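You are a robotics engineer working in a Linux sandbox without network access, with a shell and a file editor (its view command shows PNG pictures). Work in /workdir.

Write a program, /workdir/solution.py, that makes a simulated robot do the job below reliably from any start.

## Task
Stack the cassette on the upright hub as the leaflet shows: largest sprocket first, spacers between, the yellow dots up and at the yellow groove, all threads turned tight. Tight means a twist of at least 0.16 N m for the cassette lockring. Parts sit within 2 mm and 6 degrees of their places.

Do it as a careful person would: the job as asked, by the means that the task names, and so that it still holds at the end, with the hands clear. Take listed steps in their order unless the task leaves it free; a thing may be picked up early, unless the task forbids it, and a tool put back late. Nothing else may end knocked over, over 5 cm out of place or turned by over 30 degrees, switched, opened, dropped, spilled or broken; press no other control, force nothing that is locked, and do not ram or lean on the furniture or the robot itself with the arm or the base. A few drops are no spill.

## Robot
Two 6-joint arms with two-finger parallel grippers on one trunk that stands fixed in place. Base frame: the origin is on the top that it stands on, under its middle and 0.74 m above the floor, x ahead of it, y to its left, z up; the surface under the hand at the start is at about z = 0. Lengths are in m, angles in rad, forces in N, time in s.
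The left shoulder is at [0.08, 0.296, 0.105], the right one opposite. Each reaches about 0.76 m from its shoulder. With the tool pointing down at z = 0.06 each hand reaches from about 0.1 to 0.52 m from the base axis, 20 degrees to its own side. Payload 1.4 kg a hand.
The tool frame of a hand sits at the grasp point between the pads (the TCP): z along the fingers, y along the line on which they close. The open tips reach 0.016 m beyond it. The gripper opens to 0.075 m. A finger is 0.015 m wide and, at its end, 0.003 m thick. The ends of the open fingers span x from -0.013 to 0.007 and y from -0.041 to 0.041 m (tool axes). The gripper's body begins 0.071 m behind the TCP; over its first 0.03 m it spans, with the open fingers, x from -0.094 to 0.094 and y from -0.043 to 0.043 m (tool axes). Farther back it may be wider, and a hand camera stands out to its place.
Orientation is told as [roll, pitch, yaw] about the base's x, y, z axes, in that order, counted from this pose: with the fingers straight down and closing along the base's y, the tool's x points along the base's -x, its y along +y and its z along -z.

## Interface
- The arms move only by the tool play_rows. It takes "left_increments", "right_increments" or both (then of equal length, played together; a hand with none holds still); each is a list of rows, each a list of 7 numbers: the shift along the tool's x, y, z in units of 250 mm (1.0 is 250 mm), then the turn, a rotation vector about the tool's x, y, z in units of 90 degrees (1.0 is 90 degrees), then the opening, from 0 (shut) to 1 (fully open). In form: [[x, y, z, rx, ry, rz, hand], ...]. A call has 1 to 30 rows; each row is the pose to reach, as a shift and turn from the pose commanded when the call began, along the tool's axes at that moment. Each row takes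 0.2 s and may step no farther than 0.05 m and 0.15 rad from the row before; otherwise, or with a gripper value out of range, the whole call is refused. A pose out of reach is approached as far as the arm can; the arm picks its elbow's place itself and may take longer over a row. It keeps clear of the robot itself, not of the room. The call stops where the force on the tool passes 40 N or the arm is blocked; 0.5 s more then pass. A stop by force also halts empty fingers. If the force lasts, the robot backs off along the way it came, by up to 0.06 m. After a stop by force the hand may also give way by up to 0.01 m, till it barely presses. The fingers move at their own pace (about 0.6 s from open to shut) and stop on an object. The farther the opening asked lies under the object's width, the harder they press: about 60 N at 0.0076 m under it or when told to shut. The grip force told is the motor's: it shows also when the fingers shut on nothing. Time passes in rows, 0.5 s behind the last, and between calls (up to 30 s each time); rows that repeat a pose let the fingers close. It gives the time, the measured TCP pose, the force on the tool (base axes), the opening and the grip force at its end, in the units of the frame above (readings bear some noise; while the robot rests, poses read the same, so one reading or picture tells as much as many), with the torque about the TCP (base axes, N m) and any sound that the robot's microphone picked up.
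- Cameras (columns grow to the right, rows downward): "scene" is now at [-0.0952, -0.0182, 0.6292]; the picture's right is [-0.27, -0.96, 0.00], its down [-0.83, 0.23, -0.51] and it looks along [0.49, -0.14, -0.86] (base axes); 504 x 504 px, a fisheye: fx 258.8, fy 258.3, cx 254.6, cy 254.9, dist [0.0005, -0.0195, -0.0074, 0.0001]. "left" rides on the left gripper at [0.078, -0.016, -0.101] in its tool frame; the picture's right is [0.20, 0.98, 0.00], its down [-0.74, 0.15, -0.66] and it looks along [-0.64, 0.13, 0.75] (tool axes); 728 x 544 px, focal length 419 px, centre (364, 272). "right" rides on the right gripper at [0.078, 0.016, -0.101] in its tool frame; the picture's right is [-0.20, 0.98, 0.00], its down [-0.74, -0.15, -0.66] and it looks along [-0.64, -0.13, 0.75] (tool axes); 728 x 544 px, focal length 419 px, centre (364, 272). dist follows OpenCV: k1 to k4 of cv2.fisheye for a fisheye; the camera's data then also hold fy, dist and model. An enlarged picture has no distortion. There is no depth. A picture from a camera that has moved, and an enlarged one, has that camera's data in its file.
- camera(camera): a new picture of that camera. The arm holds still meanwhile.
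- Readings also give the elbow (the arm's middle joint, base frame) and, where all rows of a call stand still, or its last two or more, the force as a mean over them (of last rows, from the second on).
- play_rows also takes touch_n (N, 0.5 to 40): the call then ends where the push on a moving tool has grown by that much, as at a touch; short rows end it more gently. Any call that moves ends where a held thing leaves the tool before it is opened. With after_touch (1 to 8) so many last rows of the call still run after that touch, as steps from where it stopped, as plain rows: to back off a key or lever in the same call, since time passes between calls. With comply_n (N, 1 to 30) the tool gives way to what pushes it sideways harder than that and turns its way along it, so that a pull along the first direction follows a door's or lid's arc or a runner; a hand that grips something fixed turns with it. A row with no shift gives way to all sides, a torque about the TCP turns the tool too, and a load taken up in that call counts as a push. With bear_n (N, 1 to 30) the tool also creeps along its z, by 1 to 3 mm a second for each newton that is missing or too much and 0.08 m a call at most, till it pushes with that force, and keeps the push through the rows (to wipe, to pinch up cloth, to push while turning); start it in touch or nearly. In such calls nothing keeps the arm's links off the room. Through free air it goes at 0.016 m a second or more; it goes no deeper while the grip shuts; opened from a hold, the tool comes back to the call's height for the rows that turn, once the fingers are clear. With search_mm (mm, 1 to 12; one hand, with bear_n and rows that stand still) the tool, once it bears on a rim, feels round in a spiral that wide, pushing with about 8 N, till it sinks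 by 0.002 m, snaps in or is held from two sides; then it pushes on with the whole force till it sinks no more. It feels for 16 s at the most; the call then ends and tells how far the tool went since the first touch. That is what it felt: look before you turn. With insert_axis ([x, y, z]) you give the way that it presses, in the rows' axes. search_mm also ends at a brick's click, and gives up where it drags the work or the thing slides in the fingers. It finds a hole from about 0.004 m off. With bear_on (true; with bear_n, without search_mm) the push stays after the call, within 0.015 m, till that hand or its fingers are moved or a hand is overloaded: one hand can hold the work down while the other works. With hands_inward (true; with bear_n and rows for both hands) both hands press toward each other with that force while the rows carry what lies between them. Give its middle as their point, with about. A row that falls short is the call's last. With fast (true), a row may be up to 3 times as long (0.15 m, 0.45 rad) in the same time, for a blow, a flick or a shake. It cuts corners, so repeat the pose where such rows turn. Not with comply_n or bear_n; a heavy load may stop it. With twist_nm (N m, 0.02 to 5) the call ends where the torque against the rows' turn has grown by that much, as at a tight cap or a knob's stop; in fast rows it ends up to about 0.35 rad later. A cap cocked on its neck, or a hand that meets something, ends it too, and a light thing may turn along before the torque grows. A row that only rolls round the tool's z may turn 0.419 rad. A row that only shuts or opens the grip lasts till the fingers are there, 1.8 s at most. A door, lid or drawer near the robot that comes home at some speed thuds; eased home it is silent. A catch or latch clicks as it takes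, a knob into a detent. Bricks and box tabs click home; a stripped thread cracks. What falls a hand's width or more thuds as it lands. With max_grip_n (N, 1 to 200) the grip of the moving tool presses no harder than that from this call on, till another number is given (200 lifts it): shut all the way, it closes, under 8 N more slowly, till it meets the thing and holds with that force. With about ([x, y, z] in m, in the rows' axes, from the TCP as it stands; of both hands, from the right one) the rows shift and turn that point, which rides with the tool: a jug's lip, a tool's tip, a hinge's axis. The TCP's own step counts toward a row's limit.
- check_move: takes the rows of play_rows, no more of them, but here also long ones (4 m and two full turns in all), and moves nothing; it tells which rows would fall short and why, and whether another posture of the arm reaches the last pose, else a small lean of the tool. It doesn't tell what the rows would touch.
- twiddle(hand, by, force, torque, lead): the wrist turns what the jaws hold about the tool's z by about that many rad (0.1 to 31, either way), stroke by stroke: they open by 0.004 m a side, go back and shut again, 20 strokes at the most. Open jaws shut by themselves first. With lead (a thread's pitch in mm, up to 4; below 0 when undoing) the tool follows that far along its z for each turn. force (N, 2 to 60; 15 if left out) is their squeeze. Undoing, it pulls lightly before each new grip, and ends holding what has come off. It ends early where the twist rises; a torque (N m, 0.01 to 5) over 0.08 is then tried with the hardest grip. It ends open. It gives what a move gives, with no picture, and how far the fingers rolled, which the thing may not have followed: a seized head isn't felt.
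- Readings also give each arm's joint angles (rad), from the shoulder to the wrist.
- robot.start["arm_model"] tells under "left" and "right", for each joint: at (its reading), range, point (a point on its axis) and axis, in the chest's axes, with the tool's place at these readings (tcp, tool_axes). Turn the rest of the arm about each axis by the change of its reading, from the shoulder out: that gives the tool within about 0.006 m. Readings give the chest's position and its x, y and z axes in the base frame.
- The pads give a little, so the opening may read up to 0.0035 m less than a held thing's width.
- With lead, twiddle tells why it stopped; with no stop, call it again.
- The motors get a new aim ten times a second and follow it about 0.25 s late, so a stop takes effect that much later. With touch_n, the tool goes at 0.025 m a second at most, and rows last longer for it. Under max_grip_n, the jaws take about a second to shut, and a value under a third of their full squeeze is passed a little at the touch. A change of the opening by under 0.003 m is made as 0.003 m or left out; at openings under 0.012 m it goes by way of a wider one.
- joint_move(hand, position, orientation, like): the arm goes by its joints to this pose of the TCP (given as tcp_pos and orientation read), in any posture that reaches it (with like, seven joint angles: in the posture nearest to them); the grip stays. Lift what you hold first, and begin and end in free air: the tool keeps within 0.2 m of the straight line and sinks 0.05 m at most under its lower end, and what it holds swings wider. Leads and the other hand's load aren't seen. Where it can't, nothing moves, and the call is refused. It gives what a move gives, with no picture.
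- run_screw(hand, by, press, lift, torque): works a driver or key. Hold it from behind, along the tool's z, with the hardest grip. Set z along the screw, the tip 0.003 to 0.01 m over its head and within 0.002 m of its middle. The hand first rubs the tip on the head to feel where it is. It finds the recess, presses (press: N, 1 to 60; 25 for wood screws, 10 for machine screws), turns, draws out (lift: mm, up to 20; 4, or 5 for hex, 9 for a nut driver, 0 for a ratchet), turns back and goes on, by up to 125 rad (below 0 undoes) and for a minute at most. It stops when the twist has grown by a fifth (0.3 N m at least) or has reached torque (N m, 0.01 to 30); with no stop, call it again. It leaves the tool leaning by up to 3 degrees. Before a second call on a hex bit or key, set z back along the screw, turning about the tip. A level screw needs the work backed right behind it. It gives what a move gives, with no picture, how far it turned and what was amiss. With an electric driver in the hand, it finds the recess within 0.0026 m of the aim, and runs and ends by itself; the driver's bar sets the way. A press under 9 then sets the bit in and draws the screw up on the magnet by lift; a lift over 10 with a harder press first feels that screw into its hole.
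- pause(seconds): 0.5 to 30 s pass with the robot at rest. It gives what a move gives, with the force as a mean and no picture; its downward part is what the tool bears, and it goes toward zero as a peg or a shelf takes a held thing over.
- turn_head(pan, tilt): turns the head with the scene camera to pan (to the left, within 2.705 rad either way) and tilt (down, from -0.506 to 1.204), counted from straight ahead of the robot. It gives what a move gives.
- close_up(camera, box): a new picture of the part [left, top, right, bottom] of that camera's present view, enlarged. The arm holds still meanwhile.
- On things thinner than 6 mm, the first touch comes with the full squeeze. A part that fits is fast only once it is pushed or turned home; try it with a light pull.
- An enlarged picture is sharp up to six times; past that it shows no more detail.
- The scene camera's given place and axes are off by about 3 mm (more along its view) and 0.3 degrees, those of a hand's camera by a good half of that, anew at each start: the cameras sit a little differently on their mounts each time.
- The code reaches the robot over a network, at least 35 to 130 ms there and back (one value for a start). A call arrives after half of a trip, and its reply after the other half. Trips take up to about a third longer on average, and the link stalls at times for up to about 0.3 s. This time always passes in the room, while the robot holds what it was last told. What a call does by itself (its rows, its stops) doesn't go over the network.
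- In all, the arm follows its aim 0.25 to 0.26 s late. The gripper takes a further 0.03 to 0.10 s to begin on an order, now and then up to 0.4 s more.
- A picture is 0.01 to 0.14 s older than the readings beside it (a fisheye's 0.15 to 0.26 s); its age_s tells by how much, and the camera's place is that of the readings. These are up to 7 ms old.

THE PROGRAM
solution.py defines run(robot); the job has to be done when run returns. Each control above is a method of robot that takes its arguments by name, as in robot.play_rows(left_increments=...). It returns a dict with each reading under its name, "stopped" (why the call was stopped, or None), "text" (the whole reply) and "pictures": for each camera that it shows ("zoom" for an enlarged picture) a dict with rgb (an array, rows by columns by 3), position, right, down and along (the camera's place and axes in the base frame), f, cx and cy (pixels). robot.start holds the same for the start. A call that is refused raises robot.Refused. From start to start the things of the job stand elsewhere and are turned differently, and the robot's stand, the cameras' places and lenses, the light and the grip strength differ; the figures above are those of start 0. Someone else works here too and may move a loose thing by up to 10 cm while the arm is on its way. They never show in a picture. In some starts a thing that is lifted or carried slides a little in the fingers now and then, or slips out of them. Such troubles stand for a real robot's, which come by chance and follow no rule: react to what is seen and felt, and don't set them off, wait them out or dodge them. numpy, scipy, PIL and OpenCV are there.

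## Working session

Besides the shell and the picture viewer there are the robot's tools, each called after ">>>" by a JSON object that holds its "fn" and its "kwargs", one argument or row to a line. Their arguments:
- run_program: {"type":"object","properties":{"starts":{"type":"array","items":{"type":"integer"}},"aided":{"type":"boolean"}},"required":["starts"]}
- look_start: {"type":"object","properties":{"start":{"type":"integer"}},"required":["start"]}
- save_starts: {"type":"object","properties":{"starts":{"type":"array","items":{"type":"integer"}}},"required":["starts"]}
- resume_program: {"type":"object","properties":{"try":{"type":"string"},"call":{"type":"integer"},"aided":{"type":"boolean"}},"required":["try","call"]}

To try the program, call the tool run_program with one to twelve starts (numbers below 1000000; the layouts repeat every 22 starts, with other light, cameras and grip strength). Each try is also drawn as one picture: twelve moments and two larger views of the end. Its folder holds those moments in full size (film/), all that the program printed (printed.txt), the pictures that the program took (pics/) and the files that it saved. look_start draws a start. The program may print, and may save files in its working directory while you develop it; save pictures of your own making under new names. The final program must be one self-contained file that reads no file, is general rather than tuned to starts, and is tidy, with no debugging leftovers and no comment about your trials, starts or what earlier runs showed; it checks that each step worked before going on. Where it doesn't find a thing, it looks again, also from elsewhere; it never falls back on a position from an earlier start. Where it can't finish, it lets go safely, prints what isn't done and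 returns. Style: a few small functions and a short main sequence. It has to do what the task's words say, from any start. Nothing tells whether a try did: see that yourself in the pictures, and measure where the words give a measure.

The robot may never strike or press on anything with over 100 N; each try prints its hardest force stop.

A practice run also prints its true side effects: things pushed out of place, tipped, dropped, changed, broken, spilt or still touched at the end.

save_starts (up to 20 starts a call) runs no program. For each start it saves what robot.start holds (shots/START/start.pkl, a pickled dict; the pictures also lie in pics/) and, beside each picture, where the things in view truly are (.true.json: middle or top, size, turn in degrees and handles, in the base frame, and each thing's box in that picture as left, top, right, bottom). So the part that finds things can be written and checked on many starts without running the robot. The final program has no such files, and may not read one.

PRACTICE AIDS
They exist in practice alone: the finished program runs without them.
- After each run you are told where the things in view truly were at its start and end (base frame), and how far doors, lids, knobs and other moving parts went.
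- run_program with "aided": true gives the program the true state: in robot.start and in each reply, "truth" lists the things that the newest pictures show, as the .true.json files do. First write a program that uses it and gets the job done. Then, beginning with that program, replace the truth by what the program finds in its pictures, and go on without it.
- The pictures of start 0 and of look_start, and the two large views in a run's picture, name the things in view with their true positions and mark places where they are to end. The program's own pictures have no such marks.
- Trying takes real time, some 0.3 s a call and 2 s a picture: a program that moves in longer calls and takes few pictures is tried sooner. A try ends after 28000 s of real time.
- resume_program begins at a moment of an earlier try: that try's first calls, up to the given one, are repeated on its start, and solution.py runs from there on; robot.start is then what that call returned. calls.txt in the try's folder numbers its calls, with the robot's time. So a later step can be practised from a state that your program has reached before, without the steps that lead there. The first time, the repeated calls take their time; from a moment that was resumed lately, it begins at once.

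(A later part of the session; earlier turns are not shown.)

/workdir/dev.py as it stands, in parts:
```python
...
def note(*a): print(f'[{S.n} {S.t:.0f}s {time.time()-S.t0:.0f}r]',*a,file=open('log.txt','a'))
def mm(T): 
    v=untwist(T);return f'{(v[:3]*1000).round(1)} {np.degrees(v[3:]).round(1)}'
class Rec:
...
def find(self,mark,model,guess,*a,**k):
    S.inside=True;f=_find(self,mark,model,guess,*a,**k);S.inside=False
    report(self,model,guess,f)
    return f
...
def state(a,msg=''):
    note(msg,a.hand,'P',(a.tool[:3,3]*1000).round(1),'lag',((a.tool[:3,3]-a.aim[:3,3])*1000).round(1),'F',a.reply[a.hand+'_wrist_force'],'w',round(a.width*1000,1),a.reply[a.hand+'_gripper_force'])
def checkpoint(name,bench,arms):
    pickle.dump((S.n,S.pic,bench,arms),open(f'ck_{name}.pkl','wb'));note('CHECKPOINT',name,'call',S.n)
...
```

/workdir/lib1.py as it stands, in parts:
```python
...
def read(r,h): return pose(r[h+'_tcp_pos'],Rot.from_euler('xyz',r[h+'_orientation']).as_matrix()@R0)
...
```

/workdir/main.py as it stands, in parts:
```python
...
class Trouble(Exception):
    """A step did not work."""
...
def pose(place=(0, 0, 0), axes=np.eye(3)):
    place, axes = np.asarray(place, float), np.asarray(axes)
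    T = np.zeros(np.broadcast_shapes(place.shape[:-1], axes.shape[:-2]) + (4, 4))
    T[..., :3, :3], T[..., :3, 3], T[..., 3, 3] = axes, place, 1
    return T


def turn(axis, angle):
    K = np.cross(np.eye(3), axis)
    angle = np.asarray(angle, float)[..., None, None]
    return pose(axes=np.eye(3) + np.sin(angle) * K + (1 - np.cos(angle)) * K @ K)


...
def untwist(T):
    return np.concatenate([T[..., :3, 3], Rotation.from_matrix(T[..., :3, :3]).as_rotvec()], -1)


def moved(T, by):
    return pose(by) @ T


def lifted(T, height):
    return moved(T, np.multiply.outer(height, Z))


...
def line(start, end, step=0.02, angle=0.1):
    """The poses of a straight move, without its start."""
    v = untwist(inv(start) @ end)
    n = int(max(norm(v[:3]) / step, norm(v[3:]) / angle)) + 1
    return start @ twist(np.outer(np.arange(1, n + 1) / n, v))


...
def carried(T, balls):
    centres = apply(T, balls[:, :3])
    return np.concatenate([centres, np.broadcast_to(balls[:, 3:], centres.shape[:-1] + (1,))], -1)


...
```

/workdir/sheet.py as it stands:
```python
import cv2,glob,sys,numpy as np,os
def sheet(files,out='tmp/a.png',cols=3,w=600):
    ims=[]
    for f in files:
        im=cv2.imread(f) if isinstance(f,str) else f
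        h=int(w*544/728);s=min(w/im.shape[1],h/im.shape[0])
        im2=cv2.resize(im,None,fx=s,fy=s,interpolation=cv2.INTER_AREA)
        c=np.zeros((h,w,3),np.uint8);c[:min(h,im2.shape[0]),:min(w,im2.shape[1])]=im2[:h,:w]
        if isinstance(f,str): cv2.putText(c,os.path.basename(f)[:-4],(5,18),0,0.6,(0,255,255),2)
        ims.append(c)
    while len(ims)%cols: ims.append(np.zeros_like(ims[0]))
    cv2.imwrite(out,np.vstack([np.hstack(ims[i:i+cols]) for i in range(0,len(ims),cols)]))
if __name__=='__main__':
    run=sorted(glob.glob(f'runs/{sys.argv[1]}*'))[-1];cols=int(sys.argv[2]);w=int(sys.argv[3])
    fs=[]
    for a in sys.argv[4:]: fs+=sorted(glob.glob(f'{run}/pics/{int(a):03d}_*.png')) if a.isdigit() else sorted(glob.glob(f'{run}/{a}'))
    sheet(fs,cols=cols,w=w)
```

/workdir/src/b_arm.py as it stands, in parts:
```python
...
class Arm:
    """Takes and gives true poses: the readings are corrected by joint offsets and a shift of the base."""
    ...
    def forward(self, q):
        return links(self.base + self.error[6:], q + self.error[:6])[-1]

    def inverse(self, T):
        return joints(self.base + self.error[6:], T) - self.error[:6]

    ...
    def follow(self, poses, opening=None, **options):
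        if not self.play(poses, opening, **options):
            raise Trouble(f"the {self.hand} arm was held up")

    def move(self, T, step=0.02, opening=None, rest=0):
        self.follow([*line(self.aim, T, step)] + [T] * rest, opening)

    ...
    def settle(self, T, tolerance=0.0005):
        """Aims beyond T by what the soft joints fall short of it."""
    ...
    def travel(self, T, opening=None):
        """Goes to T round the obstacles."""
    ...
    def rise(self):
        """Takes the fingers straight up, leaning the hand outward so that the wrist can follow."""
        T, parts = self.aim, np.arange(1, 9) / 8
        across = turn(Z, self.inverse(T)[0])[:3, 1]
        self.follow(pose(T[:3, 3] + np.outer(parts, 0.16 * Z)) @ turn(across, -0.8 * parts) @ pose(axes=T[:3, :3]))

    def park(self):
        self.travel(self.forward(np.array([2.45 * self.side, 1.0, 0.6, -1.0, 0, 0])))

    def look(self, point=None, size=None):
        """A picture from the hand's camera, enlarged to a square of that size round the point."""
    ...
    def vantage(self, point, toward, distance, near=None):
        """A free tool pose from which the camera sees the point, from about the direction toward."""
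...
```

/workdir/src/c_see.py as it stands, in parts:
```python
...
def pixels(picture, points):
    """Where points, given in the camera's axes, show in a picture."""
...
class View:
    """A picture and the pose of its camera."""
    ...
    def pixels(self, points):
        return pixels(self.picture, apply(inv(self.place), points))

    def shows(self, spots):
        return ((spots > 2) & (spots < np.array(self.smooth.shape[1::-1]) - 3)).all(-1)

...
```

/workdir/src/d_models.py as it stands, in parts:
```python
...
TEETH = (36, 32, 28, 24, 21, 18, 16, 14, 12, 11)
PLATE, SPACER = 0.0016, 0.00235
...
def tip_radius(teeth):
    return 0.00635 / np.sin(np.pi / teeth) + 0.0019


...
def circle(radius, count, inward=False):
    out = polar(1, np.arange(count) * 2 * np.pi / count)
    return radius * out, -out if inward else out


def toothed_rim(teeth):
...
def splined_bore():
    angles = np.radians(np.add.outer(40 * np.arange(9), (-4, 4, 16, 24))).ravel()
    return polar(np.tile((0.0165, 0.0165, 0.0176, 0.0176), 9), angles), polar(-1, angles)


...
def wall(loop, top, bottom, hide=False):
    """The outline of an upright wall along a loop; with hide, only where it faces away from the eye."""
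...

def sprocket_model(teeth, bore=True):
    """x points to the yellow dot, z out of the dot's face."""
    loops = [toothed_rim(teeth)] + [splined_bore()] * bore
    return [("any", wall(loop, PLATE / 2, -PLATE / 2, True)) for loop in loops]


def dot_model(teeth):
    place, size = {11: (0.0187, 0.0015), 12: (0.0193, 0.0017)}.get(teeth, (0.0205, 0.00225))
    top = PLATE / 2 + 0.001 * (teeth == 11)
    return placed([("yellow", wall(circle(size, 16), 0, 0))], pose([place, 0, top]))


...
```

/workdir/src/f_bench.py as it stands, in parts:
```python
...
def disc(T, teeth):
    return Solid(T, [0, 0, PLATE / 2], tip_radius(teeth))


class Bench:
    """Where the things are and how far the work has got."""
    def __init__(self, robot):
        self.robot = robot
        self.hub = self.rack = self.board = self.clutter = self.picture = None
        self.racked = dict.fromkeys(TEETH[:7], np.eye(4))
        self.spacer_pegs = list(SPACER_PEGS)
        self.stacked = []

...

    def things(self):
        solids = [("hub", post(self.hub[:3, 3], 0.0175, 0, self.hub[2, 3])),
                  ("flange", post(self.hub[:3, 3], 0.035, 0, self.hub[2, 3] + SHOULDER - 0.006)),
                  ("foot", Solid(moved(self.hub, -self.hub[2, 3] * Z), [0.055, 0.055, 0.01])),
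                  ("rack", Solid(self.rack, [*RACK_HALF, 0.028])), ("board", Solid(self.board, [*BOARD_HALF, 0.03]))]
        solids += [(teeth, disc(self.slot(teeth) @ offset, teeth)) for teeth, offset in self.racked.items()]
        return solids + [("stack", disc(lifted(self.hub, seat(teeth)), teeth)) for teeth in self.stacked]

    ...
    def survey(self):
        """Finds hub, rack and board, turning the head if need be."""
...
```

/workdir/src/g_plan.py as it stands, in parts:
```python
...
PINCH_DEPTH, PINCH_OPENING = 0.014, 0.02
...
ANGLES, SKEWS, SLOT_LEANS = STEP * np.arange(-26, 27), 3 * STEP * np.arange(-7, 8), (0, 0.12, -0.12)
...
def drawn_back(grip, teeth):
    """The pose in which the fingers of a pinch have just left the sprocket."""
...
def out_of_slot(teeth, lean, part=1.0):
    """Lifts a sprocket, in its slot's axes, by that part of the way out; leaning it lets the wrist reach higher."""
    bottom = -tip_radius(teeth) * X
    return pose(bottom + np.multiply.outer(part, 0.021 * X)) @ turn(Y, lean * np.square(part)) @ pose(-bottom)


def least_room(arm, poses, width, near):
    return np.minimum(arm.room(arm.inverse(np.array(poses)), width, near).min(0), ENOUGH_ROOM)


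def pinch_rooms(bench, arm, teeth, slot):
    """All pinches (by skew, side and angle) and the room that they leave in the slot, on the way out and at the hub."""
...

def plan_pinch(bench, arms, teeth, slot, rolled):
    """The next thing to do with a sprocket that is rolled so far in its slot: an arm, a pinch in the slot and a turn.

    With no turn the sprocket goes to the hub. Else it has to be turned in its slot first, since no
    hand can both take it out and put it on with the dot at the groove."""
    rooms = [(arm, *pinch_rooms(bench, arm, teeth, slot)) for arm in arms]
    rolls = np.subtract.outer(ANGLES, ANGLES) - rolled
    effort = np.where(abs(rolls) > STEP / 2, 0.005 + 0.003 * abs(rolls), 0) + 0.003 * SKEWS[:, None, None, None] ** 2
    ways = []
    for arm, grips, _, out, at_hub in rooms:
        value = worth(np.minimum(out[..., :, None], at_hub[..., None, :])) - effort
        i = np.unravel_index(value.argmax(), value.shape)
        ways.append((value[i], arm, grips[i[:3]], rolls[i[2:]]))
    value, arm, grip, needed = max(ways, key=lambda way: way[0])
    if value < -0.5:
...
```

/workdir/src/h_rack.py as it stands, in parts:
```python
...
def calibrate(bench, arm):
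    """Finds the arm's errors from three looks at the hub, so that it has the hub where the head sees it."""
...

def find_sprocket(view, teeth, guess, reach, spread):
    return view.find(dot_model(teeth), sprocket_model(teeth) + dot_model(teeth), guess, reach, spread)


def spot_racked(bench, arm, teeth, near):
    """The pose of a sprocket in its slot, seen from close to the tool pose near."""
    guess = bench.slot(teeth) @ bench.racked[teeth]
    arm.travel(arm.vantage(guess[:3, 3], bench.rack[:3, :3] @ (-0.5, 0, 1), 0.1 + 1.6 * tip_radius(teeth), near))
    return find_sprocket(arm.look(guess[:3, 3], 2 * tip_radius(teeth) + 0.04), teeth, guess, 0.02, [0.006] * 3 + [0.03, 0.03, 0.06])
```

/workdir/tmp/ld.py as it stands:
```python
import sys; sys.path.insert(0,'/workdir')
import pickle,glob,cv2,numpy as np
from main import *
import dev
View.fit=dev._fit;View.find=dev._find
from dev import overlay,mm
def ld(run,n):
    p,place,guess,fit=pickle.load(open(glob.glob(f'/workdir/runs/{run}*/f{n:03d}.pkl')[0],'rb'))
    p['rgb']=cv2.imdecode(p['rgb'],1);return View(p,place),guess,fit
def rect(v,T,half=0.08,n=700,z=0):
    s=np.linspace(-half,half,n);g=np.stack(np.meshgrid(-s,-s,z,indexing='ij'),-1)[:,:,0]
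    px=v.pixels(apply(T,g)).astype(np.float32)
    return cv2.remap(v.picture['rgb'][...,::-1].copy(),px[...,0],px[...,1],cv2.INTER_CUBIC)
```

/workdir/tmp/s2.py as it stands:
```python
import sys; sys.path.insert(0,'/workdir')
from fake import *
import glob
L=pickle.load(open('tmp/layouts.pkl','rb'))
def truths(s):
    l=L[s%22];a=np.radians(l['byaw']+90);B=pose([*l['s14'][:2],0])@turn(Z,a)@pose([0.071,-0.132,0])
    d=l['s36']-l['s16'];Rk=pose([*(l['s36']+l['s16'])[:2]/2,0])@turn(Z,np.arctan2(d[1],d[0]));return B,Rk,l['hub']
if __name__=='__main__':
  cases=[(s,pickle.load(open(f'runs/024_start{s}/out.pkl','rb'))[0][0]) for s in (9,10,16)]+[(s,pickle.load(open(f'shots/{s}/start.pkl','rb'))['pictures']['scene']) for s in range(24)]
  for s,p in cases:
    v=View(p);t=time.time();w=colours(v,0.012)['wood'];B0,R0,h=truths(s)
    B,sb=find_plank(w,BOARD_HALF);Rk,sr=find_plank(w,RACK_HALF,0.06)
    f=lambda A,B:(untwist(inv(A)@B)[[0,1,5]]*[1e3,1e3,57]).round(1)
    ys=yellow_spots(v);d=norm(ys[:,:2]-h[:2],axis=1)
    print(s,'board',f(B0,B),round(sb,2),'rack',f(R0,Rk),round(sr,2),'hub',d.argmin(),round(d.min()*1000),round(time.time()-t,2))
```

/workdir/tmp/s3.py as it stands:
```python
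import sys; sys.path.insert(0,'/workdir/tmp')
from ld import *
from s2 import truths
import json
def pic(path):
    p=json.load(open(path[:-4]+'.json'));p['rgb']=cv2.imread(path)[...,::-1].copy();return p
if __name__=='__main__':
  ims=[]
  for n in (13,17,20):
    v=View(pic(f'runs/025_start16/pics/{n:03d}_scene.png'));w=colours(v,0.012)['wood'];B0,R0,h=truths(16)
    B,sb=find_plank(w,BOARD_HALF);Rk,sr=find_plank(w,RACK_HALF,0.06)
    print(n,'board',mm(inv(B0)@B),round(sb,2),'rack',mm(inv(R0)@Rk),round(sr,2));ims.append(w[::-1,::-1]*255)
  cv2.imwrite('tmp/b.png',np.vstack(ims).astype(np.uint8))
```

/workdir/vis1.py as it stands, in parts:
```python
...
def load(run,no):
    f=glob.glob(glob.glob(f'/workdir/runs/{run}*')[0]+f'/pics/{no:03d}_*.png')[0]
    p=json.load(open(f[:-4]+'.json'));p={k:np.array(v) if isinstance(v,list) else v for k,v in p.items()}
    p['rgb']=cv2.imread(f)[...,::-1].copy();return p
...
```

```bash
cd /workdir && python3 - <<'EOF'
p='src/d_models.py';s=open(p).read()
a=s.index('def sprocket_model');b=s.index('def dot_model')
s=s[:a]+'''def sprocket_model(teeth, up=np.zeros(3)):
    """x points to the yellow dot, z out of the dot's face. Standing in the rack, only the side that is up shows."""
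    loops = [(points[points @ up > -0.01], out[points @ up > -0.01]) for points, out in (toothed_rim(teeth), splined_bore())]
    return [("any", wall(loop, PLATE / 2, -PLATE / 2, True)) for loop in loops] + dot_model(teeth)


'''+s[b:]
open(p,'w').write(s)
p='src/f_bench.py';s=open(p).read()
s=s.replace("self.racked = dict.fromkeys(TEETH[:7], np.eye(4))","self.rolled = dict.fromkeys(TEETH[:7], 0.0)")
s=s.replace("solids += [(teeth, disc(self.slot(teeth) @ offset, teeth)) for teeth, offset in self.racked.items()]","solids += [(teeth, disc(self.slot(teeth), teeth)) for teeth in self.rolled]")
s=s.replace('''    def things(self):''','''    def note_racked(self, teeth, sprocket):
        """Takes the rack's place and the sprocket's roll from the sprocket's pose."""
        self.rolled[teeth] = -np.arctan2(sprocket[2, 1], sprocket[2, 0])
        self.rack = turn(Z, np.arctan2(-sprocket[1, 2], -sprocket[0, 2]))
        self.rack = moved(self.rack, sprocket[:3, 3] - self.slot(teeth)[:3, 3])

    def things(self):''')
open(p,'w').write(s)
p='src/b_arm.py';s=open(p).read()
s=s.replace('''        self.travel(self.forward(np.array([2.45 * self.side, 1.0, 0.6, -1.0, 0, 0])))''','''        parked = np.array([2.45 * self.side, 1.0, 0.6, -1.0, 0, 0])
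        if norm(self.inverse(self.aim) - parked) > 0.2:
            self.travel(self.forward(parked))''')
open(p,'w').write(s)
p='src/g_plan.py';s=open(p).read()
s=s.replace('def plan_pinch(bench, arms, teeth, slot, rolled):\n    """The next thing to do with a sprocket that is rolled so far in its slot: an arm, a pinch in the slot and a turn.','def plan_pinch(bench, arms, teeth):\n    """The next thing to do with a sprocket in the rack: an arm, a pinch in the slot\'s axes and a turn.')
s=s.replace("pinch_rooms(bench, arm, teeth, slot)) for arm in arms]","pinch_rooms(bench, arm, teeth, bench.slot(teeth))) for arm in arms]").replace("ANGLES) - rolled","ANGLES) - bench.rolled[teeth]")
open(p,'w').write(s)
p='src/h_rack.py';s=open(p).read()
a=s.index('def find_sprocket')
s=s[:a]+'''def spot_racked(bench, arm, teeth, near):
    """The pose of a sprocket in its slot, seen from close to the tool pose near; None if it is not there."""
    guess = bench.slot(teeth) @ turn(Z, bench.rolled[teeth])
    arm.travel(arm.vantage(guess[:3, 3], bench.rack[:3, :3] @ (-0.5, 0, 1), 0.1 + 1.6 * tip_radius(teeth), near))
    view = arm.look(guess[:3, 3], 2 * tip_radius(teeth) + 0.04)
    fit = view.find(dot_model(teeth), sprocket_model(teeth, guess[2, :3]), guess, 0.02, [0.006] * 3 + [0.03, 0.03, 0.08])
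    return fit.place if fit.share > 0.45 else None


def pinch_racked(arm, teeth, slot, grip):
    arm.travel(slot @ drawn_back(grip, teeth), PINCH_OPENING)
    arm.move(slot @ grip, 0.01, rest=1)
    arm.settle(slot @ grip, 0.001)
    arm.grip(0)


def roll_in_slot(arm, teeth, slot, grip, angle):
    """Turns a pinched sprocket just clear of the slot's floor, and lets it stand again."""
    held = [lifted(slot, 0.003) @ turn(Z, part * angle) @ grip for part in np.linspace(0, 1, 14)]
    down = slot @ turn(Z, angle)
    arm.follow(held + [down @ grip] * 2)
    arm.grip(PINCH_OPENING)
    arm.move(down @ drawn_back(grip, teeth), 0.01)


def lift_from_slot(bench, arm, teeth, slot, grip):
    lean = max(SLOT_LEANS, key=lambda lean: least_room(arm, [slot @ out_of_slot(teeth, lean) @ grip], PLATE, [teeth]) - 0.03 * abs(lean))
    arm.follow(slot @ out_of_slot(teeth, lean, np.arange(1, 7) / 6) @ grip)
    del bench.rolled[teeth]


def disc_balls(teeth):
    rings = np.arange(tip_radius(teeth) - 0.007, 0.01, -0.022)
    return np.array([(*point, 0.01) for r in rings for point in circle(r, int(r / 0.0035) + 2)[0]])


def fetch_racked(bench, arms, teeth):
    """Takes a sprocket out of the rack; gives the arm and its grip."""
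    for _ in range(8):
        arm, grip, angle = plan_pinch(bench, arms, teeth)
        arm.other.park()
        expected = bench.slot(teeth) @ turn(Z, bench.rolled[teeth])
        sprocket = spot_racked(bench, arm, teeth, bench.slot(teeth) @ drawn_back(grip, teeth))
        if sprocket is None:
            continue
        bench.note_racked(teeth, sprocket)
        if norm(untwist(inv(expected) @ sprocket) / [0.02, 0.02, 0.02, 0.1, 0.1, 0.06]) > 1:
            continue
        slot = sprocket @ turn(Z, -bench.rolled[teeth])
        pinch_racked(arm, teeth, slot, grip)
        if not angle:
            lift_from_slot(bench, arm, teeth, slot, grip)
            arm.load = carried(inv(slot @ grip) @ sprocket, disc_balls(teeth))
            return arm, inv(sprocket) @ slot @ grip
        roll_in_slot(arm, teeth, slot, grip, angle)
        bench.rolled[teeth] += angle
    raise Trouble(f"the {teeth} tooth sprocket could not be taken from the rack")


def check_pinch(bench, arm, teeth, grip):
    """The grip as the head sees it over the hub; the height is the arm's."""
    guess = arm.tool @ inv(grip)
    view = bench.look(guess[:3, 3], 2 * tip_radius(teeth) + 0.03)
    model = sprocket_model(teeth)
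    fit = view.find(model, model, guess, 0.012, [0.002] * 3 + [0.03, 0.03, 0.02])
    sight = fit.place[:3, 3] - view.place[:3, 3]
    return inv(moved(fit.place, sight / sight[2] * (guess[2, 3] - fit.place[2, 3]))) @ arm.tool
'''
open(p,'w').write(s)
EOF
python3 build.py
cat > solution.py <<'EOF'
import sys; sys.path.insert(0,'/workdir')
from dev import *
def run(robot):
    robot=Rec(robot)
    bench=Bench(robot)
    arms=[Arm(robot,h,bench.obstacles) for h in ('left','right')];arms[0].other,arms[1].other=arms[::-1]
    for a in arms: a.rise()
    for a in arms: a.park()
    bench.survey();note('hub',bench.hub[:3,3]*1000,'rack',mm(bench.rack),'board',mm(bench.board))
    for a in arms[::-1]:
        a.other.park();calibrate(bench,a);note('error',np.degrees(a.error[:6]),a.error[6:]*1000)
    checkpoint('cal',bench,arms)
    t=36
    arm,grip=fetch_racked(bench,arms,t);state(arm,'lifted')
    hover=lifted(bench.hub,0.015)
    arm.travel(hover@grip);arm.settle(hover@grip);state(arm,'hover')
    g2=check_pinch(bench,arm,t,grip);note('grip change',mm(grip@inv(g2)))
    bench.grip=g2;bench.arm=arm
    checkpoint('hover',bench,arms)
EOF
cat >> dev.py <<'EOF'
def spy(name):
    f=getattr(main,name)
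    def g(*a,**k):
        t=time.time();r=f(*a,**k)
        if name=='plan_pinch':
            arm,grip,angle=r;back=-grip[:3,2];tip=(grip@pose(0.016*Z))[:3,3]
            note('plan',a[2],arm.hand,'from',round(np.degrees(np.arctan2(back[1],back[0]))),'tip',round(np.degrees(np.arctan2(tip[1],tip[0]))),'side',round(grip[2,1]),'turn',round(np.degrees(angle)),'rolled',round(np.degrees(a[0].rolled[a[2]]),1),round(time.time()-t,1))
        else:
            for x in a:
                if isinstance(x,Arm): state(x,name)
        return r
    setattr(main,name,g);globals()[name]=g
for n in ('plan_pinch','pinch_racked','roll_in_slot','lift_from_slot'): spy(n)
EOF
python3 -c "import dev"
```

```text
(no output)
```

>>> {"fn": "run_program", "kwargs": {
  "starts": [0,16]
}}

```text
start 0: the program ran to its end; ended at 117 s after 46 calls; force stops 0; side effects: cs cog is still touched; picture: runs/026_start0/film.png
truly, at the start (base frame, m): thirty six tooth sprocket middle [0.486, 0.287, 0.086], turned 95.0 degrees; thirty two tooth sprocket middle [0.448, 0.283, 0.078], turned 95.0 degrees; sprocket spacer middle [0.42, -0.158, 0.027], turned -95.0 degrees; twenty eight tooth sprocket middle [0.41, 0.28, 0.07], turned 95.0 degrees; sprocket spacer middle [0.414, -0.229, 0.027], turned -95.0 degrees; twenty four tooth sprocket middle [0.372, 0.277, 0.062], turned 95.0 degrees; sprocket spacer middle [0.408, -0.301, 0.027], turned -95.0 degrees; twenty one tooth sprocket middle [0.333, 0.274, 0.056], turned 95.0 degrees; sprocket spacer middle [0.402, -0.373, 0.027], turned -95.0 degrees; eighteen tooth sprocket middle [0.295, 0.27, 0.05], turned 95.0 degrees; sixteen tooth sprocket middle [0.257, 0.267, 0.046], turned 95.0 degrees; fourteen tooth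 sprocket middle [0.273, -0.086, 0.025], turned -95.0 degrees; sprocket spacer middle [0.341, -0.26, 0.027], turned -95.0 degrees; twelve tooth sprocket middle [0.266, -0.175, 0.025], turned -95.0 degrees; sprocket spacer middle [0.335, -0.331, 0.027], turned -95.0 degrees; eleven tooth sprocket middle [0.259, -0.26, 0.026], turned -95.0 degrees
truly, at the end (base frame, m): thirty six tooth sprocket middle [0.314, 0.066, 0.178], turned -88.0 degrees; thirty two tooth sprocket middle [0.508, 0.222, 0.078], turned 47.0 degrees; twenty eight tooth sprocket middle [0.481, 0.246, 0.07], turned 47.0 degrees; twenty four tooth sprocket middle [0.456, 0.274, 0.063], turned 47.0 degrees; twenty one tooth sprocket middle [0.427, 0.298, 0.056], turned 47.0 degrees; twelve tooth sprocket middle [0.266, -0.175, 0.025], turned -95.0 degrees; eleven tooth sprocket middle [0.259, -0.26, 0.026], turned -95.0 degrees; cassette lockring middle [0.252, -0.345, 0.025], turned -95.0 degrees; spacer board middle [0.334, -0.223, 0.015], turned -95.0 degrees; cassette leaflet middle [0.621, -0.063, 0.133], turned -87.0 degrees; sprocket board middle [0.454, 0.273, 0.014], turned -133.0 degrees

start 16: the program crashed; ended at 59 s after 21 calls; force stops 1, the hardest at 40 N; side effects: none; picture: runs/026_start16/film.png
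truly, at the start (base frame, m): thirty six tooth sprocket middle [0.382, -0.173, 0.086], turned 102.0 degrees; thirty two tooth sprocket middle [0.345, -0.181, 0.078], turned 102.0 degrees; twenty eight tooth sprocket middle [0.307, -0.189, 0.07], turned 102.0 degrees; twenty four tooth sprocket middle [0.27, -0.197, 0.062], turned 102.0 degrees; twenty one tooth sprocket middle [0.232, -0.206, 0.056], turned 102.0 degrees; eighteen tooth sprocket middle [0.195, -0.214, 0.05], turned 102.0 degrees; sixteen tooth sprocket middle [0.158, -0.222, 0.046], turned 102.0 degrees; fourteen tooth sprocket middle [0.129, -0.539, 0.025], turned -115.0 degrees; twelve tooth sprocket middle [0.091, -0.621, 0.025], turned -115.0 degrees; cassette lockring middle [0.02, -0.775, 0.025], turned -115.0 degrees; pedal leaflet middle [0.549, 0.275, 0.133], turned -90.0 degrees; sprocket board middle [0.269, -0.197, 0.014], turned -78.0 degrees; red pedal body middle [0.375, 0.525, 0.06], turned -90.0 degrees; amber reflector middle [0.3, 0.077, 0.039], turned -90.0 degrees; left pedal board middle [0.28, 0.525, 0.021], turned -90.0 degrees; red pedal body middle [0.375, 0.025, 0.06], turned -90.0 degrees
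truly, at the end (base frame, m): thirty six tooth sprocket middle [0.382, -0.173, 0.086], turned 102.0 degrees; thirty two tooth sprocket middle [0.345, -0.181, 0.078], turned 102.0 degrees; sprocket spacer middle [0.241, -0.657, 0.027], turned -115.0 degrees; twenty eight tooth sprocket middle [0.307, -0.189, 0.07], turned 102.0 degrees; sprocket spacer middle [0.211, -0.722, 0.027], turned -115.0 degrees; twenty four tooth sprocket middle [0.27, -0.197, 0.062], turned 102.0 degrees; sprocket spacer middle [0.181, -0.788, 0.027], turned -115.0 degrees; twenty one tooth sprocket middle [0.232, -0.206, 0.056], turned 102.0 degrees; sprocket spacer middle [0.151, -0.853, 0.027], turned -115.0 degrees; eighteen tooth sprocket middle [0.195, -0.214, 0.05], turned 102.0 degrees; sprocket spacer middle [0.193, -0.595, 0.027], turned -115.0 degrees; sixteen tooth sprocket middle [0.158, -0.222, 0.046], turned 102.0 degrees; sprocket spacer middle [0.163, -0.66, 0.027], turned -115.0 degrees; fourteen tooth sprocket middle [0.129, -0.539, 0.025], turned -115.0 degrees; twelve tooth sprocket middle [0.091, -0.621, 0.025], turned -115.0 degrees; sprocket spacer middle [0.102, -0.791, 0.027], turned -115.0 degrees
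Traceback (most recent call last):
  File "solution.py", line 11, in run
    a.other.park();calibrate(bench,a);note('error',np.degrees(a.error[:6]),a.error[6:]*1000)
                   ~~~~~~~~~^^^^^^^^^
  File "/workdir/main.py", line 893, in calibrate
    arm.travel(arm.vantage(middle, direction(home + azimuth, elevation), 0.17))
    ~~~~~~~~~~^^^^^^^^^^^^^^^^^^^^^^^^^^^^^^^^^^^^^^^^^^^^^^^^^^^^^^^^^^^^^^^^^
  File "/workdir/main.py", line 314, in travel
    self.follow(poses or [T])
    ~~~~~~~~~~~^^^^^^^^^^^^^^
  File "/workdir/main.py", line 260, in follow
    raise Trouble(f"the {self.hand} arm was held up")
main.Trouble: the left arm was held up
```

```bash
cd /workdir && cat runs/026_start0/log.txt; cat runs/026_start16/log.txt; cat runs/026_start0/printed.txt | head
```

```text
[1 0s 1r] f001 __init__ share 0.91 off [ 0.6 -0.  -2. ] [-0.  0. -0.] at [385.9 219.8 129.4]
[2 0s 2r] f002 __init__ share 0.96 off [-0.  -0.1 -0.1] [-0.  0.  0.] at [ 396.9 -297.7  120.8]
[12 26s 25r] f003 find_hub share 1.0 off [-5.6 -0.7 -7.1] [0. 0. 0.] at [311.2  60.2 153.6]
[12 26s 25r] f004 find_hub share 0.9 off [ 0.1  0.1 -0. ] [ 0. -0.  0.] at [304.   58.7 162. ]
[12 26s 25r] hub [303.99  58.67 161.98] rack [360. 264.   0.] [0. 0. 4.] board [ 328. -228.    0.] [ 0.  0. -5.]
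[15 41s 35r] f005 calibrate share 0.94 off [-2.6 -8.5 -5.7] [-0.1  5.2  2.9] at [306.6  67.2 156.2]
[17 44s 39r] f006 calibrate share 0.81 off [-1.4  0.7  5.7] [-0.8  0.3  0.4] at [305.4  58.  167.7]
[19 49s 44r] f007 calibrate share 0.89 off [-2.6  3.   1.9] [-0.1  0.5 -0.1] at [306.6  55.7 163.9]
[19 49s 44r] error [ 0.24  0.39 -0.3  -0.34 -0.18  6.97] [ -9.74 -11.48  -0.14]
[24 76s 63r] f008 calibrate share 0.94 off [-6.6 -4.1  2.1] [ 1.3  2.4 -4.3] at [310.6  62.8 164.1]
[26 78s 65r] f009 calibrate share 0.91 off [-1.  -0.5  0.1] [-0.3 -0.4 -0.5] at [305.   59.2 162. ]
[28 83s 69r] f010 calibrate share 0.78 off [-0.   0.6  0.2] [ 0.2 -0.3  0. ] at [304.   58.  162.2]
[28 83s 69r] error [-0.11 -0.02 -0.1  -0.04  0.76 -5.27] [-9.33 -3.02 -2.5 ]
[28 83s 69r] CHECKPOINT cal call 28
[28 83s 69r] plan 36 left from 5 tip 95 side 1 turn 0 rolled 0.0 0.2
[30 90s 73r] f011 spot_racked share 0.39 off [-0.6 10.8 -5.2] [ 0.7  0.5 -4.7] at [479.1 283.1  85.9]
[30 90s 74r] plan 36 left from 5 tip 95 side 1 turn 0 rolled 0.0 0.2
[32 91s 75r] f012 spot_racked share 0.4 off [ 3.2  8.6 -3.2] [1.  0.2 5.6] at [477.2 280.8  89.7]
[32 91s 76r] plan 36 left from 5 tip 95 side 1 turn 0 rolled 0.0 0.2
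[34 94s 78r] f013 spot_racked share 0.45 off [ 2.   9.5 -4.6] [-1.8 -1.2 -1.2] at [478.5 281.9  88.5]
[38 101s 83r] pinch_racked left P [472.6 343.   98.9] lag [-3.9  0.5 -2.7] F [0.7, -0.6, -0.9] w 1.1 59.7
[39 103s 86r] lift_from_slot left P [464.2 345.  107.7] lag [ -1.    1.7 -11.5] F [4.9, -0.4, -2.7] w 1.1 59.9
[39 103s 86r] lifted left P [464.2 345.  107.7] lag [ -1.    1.7 -11.5] F [4.9, -0.4, -2.7] w 1.1 59.9
[45 116s 101r] hover left P [294.5  -3.5 177.3] lag [-0.4  1.5 -2.4] F [-2.2, 0.5, -0.7] w 1.1 59.9
[46 116s 102r] f014 check_pinch share 0.86 off [-7.9 -2.3 -5. ] [0.3 0.5 2.2] at [311.9  60.9 172.3]
[46 116s 102r] grip change [-3.5 -1.4 -0. ] [0.3 0.5 2.2]
[46 116s 102r] CHECKPOINT hover call 46
[1 0s 1r] f001 __init__ share 0.99 off [ 0.9  0.2 -4.7] [ 0.  -0.  -0.2] at [396.2 297.  126. ]
[2 0s 2r] f002 __init__ share 0.86 off [-1.5 -1.2  3. ] [ 0.   0.  -0.1] at [ 309.2 -298.4  123.5]
[12 27s 27r] f003 find_hub share 1.0 off [ 3.  -3.3  4.7] [ 0.  0. -0.] at [ 260.  -436.4  166. ]
[12 27s 27r] f004 find_hub share 1.0 off [0. 0. 0.] [0. 0. 0.] at [ 263. -440.  162.]
[12 27s 28r] hub [ 263.03 -440.01  162.02] rack [ 268. -200.    0.] [ 0.   0.  11.5] board [ 132. -696.    0.] [  0.    0.  -24.5]
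[14 36s 35r] f005 calibrate share 0.96 off [5.9 1.7 0.4] [ 3.1 -0.6  0.8] at [ 257.1 -441.7  162.4]
[16 40s 40r] f006 calibrate share 0.95 off [-2.  -4.5 -0. ] [ 0.   0.8 -0.3] at [ 265.  -435.5  162. ]
[18 45s 44r] f007 calibrate share 0.75 off [ 2.2  3.3 -0.2] [ 0.3 -0.6 -0.3] at [ 260.9 -443.3  161.9]
[18 45s 44r] error [0.33 0.13 0.23 1.51 0.28 1.65] [ 5.25 -6.07 -0.84]
[21 58s 54r]   !! play_rows stopped in row 18 (left hand): the force on the tool passed its limit at 40 N (the readings are from after the stop); the commanded pose is now the measured one []
```

View /workdir/runs/026_start0/film.png

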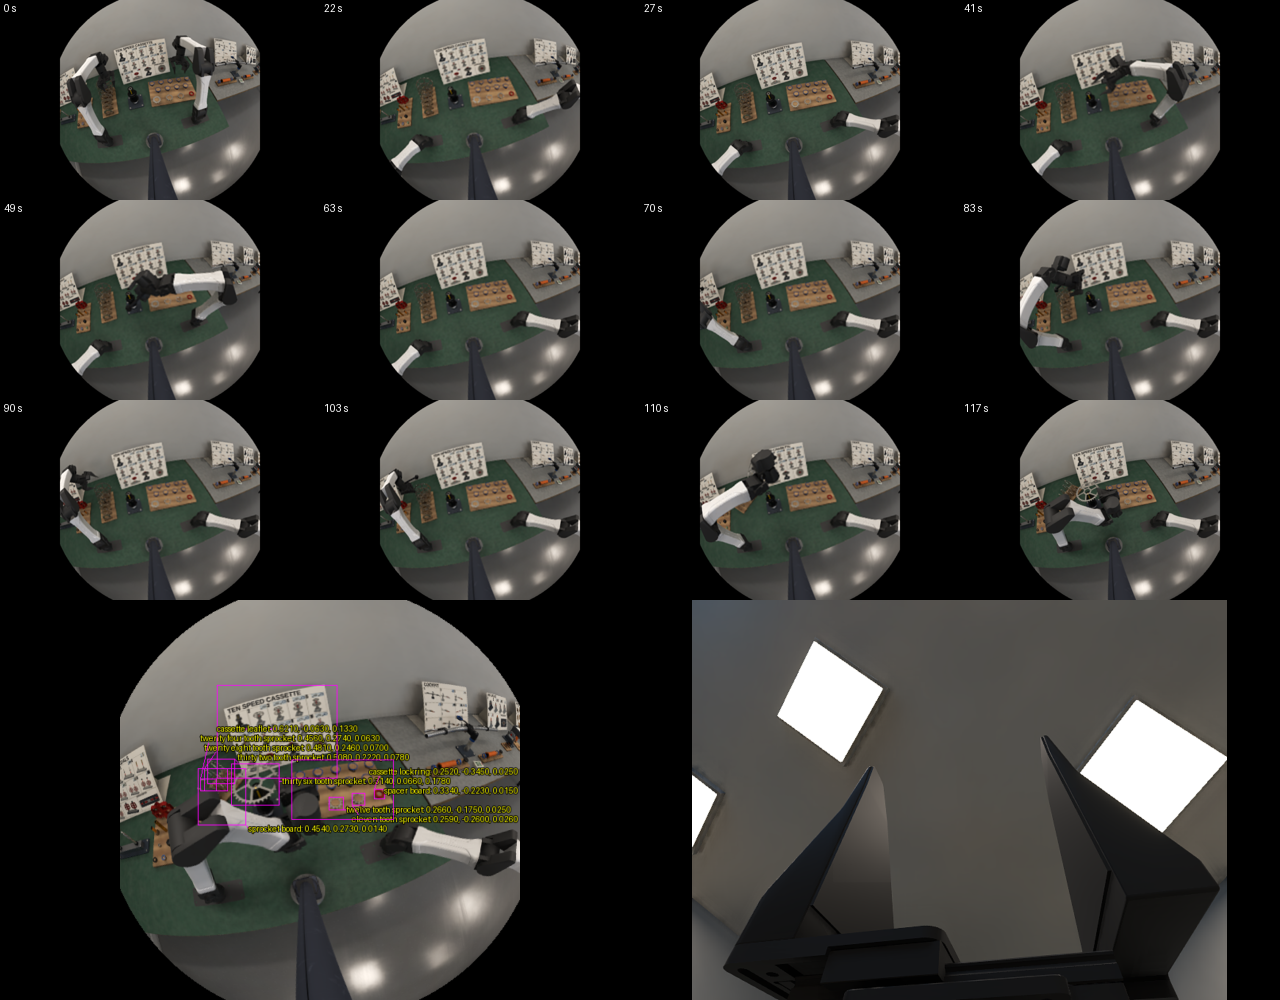

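```bash
cd /workdir && ls runs/026_start0/film runs/026_start16/film; python3 sheet.py 026_start0 3 640 'f01[1-4]*.jpg' 'film/*1[01]*'; cp tmp/a.png tmp/b.png; python3 sheet.py 026_start16 3 640 'film/*1[0-4]*'; 
```

```text
runs/026_start0/film:
00_0s.png
01_22s.png
02_27s.png
03_41s.png
04_49s.png
05_63s.png
06_70s.png
07_83s.png
08_90s.png
09_103s.png
10_110s.png
11_117s.png

runs/026_start16/film:
00_0s.png
01_12s.png
02_22s.png
03_22s.png
04_27s.png
05_27s.png
06_36s.png
07_45s.png
08_52s.png
09_52s.png
10_58s.png
11_59s.png
```

View /workdir/tmp/b.png

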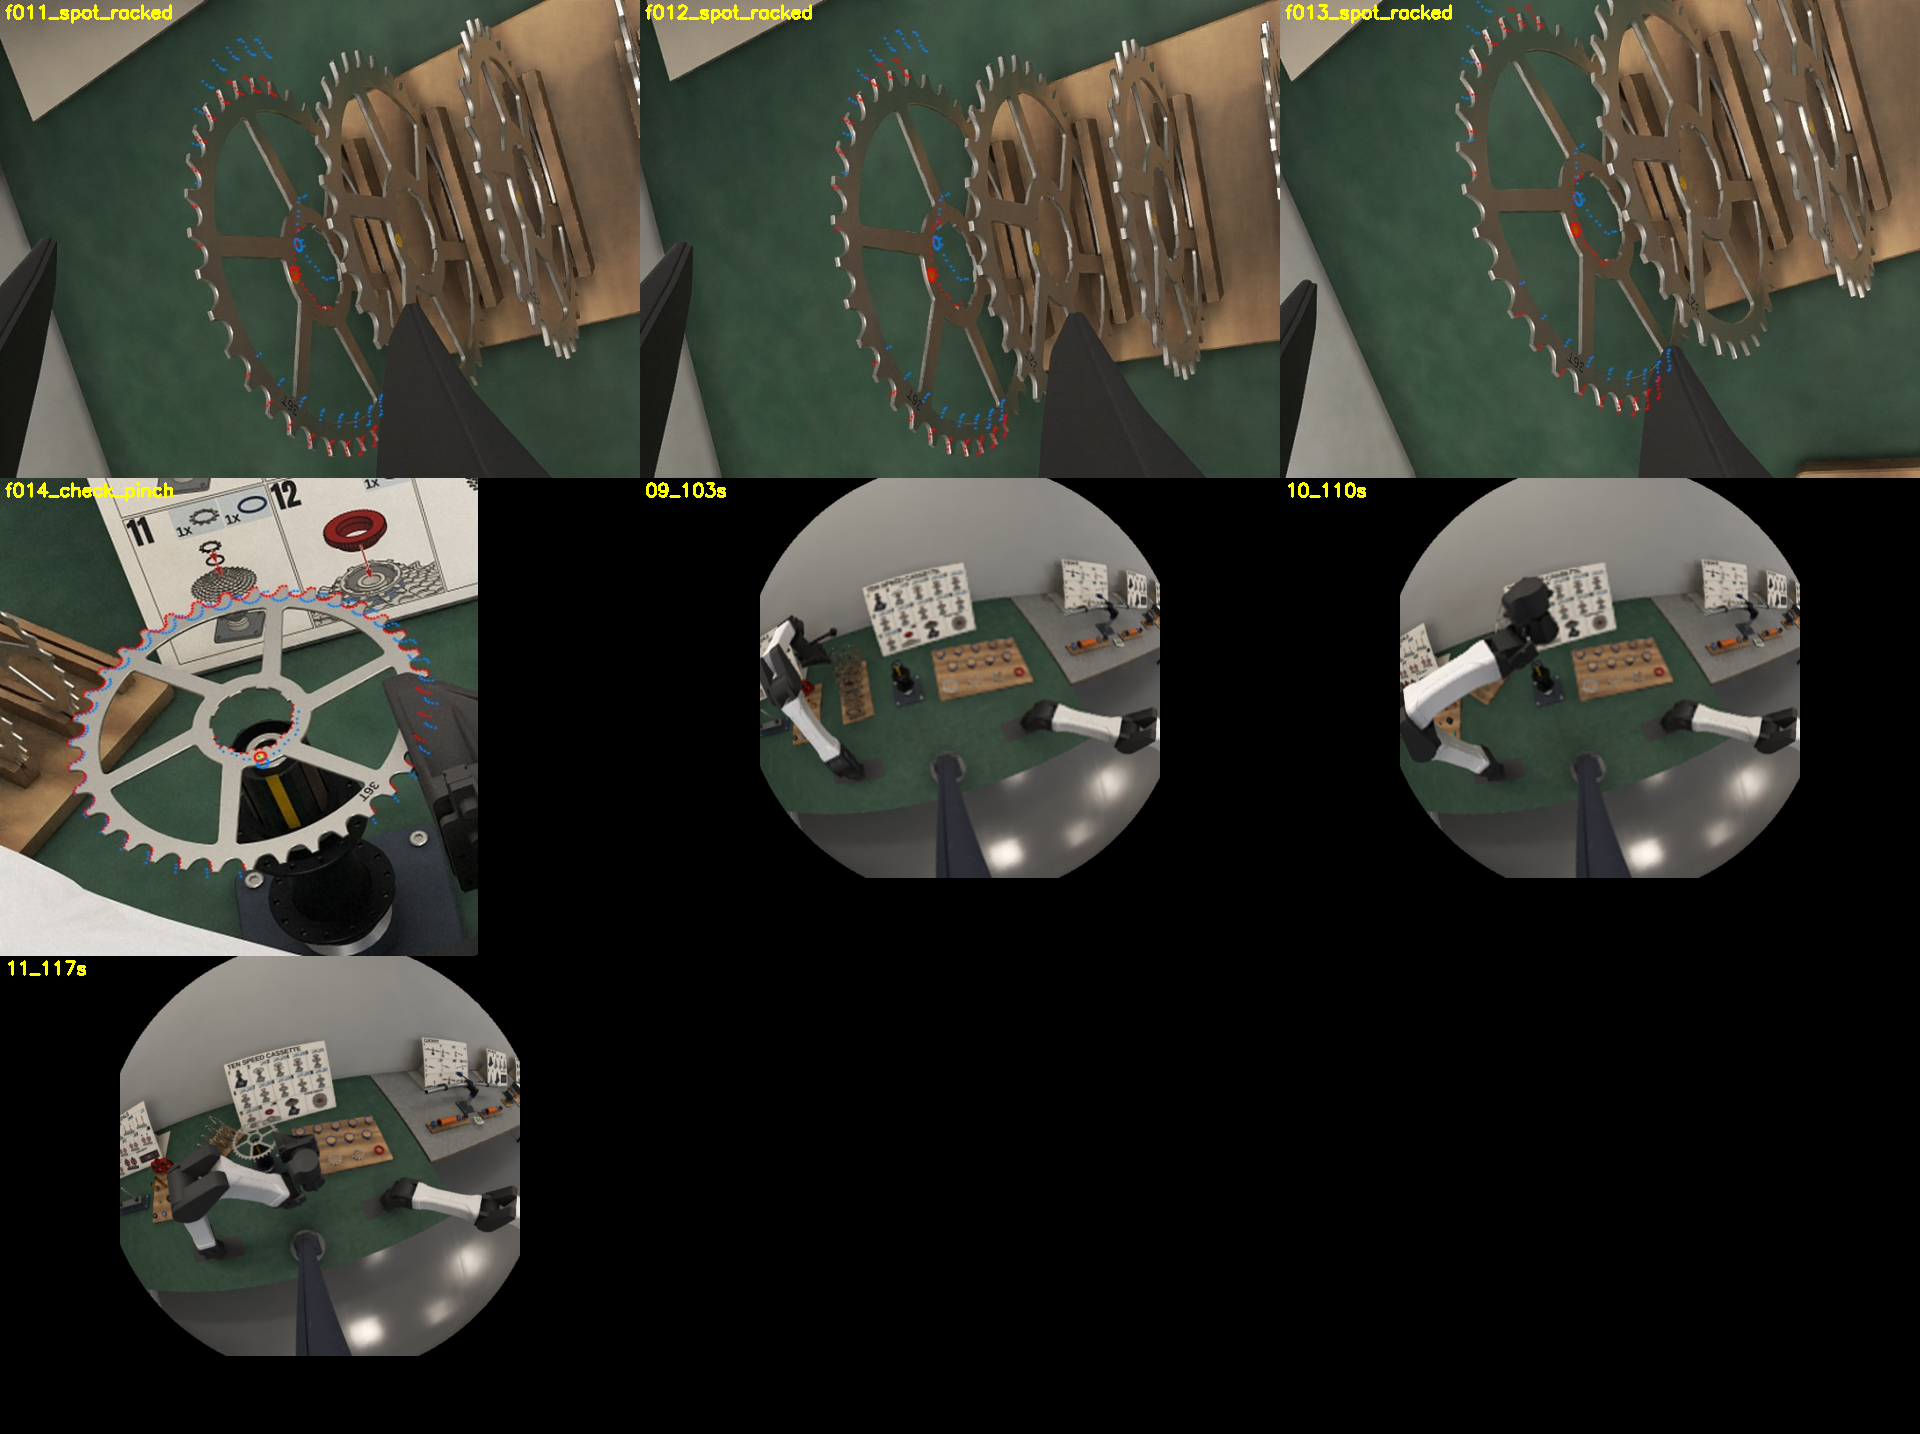

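View /workdir/tmp/a.png

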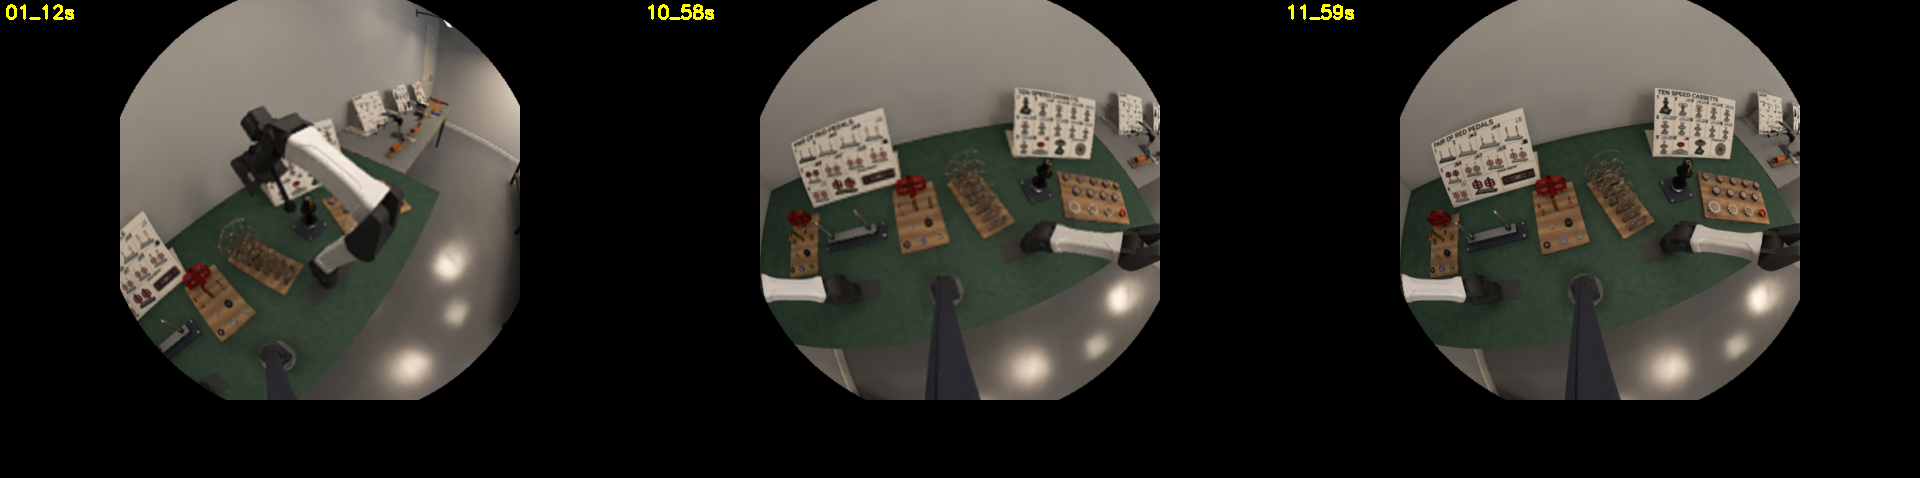

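```bash
cd /workdir && cat > tmp/w1.py <<'EOF'
import sys; sys.path.insert(0,'/workdir/tmp')
from s3 import *
G=np.stack(np.meshgrid(np.arange(1.0,-0.5,-0.008),np.arange(1.3,-1.4,-0.008),0,indexing='ij'),-1)[:,:,0]
def top(p,name):
    v=View(p);px=v.pixels(G).astype(np.float32);im=cv2.remap(p['rgb'][...,::-1].copy(),px[...,0],px[...,1],1)
    for y in (0.75,-0.75): cv2.line(im,(int((1.3-y)/.008),0),(int((1.3-y)/.008),300),(0,0,255),1)
    cv2.line(im,(0,int(.3/.008)),(400,int(.3/.008)),(0,0,255),1);cv2.putText(im,name,(3,180),0,.5,(0,255,255),1);return im
ims=[top(pickle.load(open(f'shots/{s}/start.pkl','rb'))['pictures']['scene'],str(s)) for s in range(22)]
ims+=[top(pic('runs/025_start16/pics/020_scene.png'),'16b'),top(pickle.load(open(f'runs/024_start9/out.pkl','rb'))[0][0],'9b'),top(pickle.load(open(f'runs/024_start10/out.pkl','rb'))[0][0],'10b')]
cv2.imwrite('tmp/a.png',np.vstack([np.hstack(ims[i:i+5]) for i in range(0,25,5)]))
EOF
python3 tmp/w1.py
```

```text
(no output)
```

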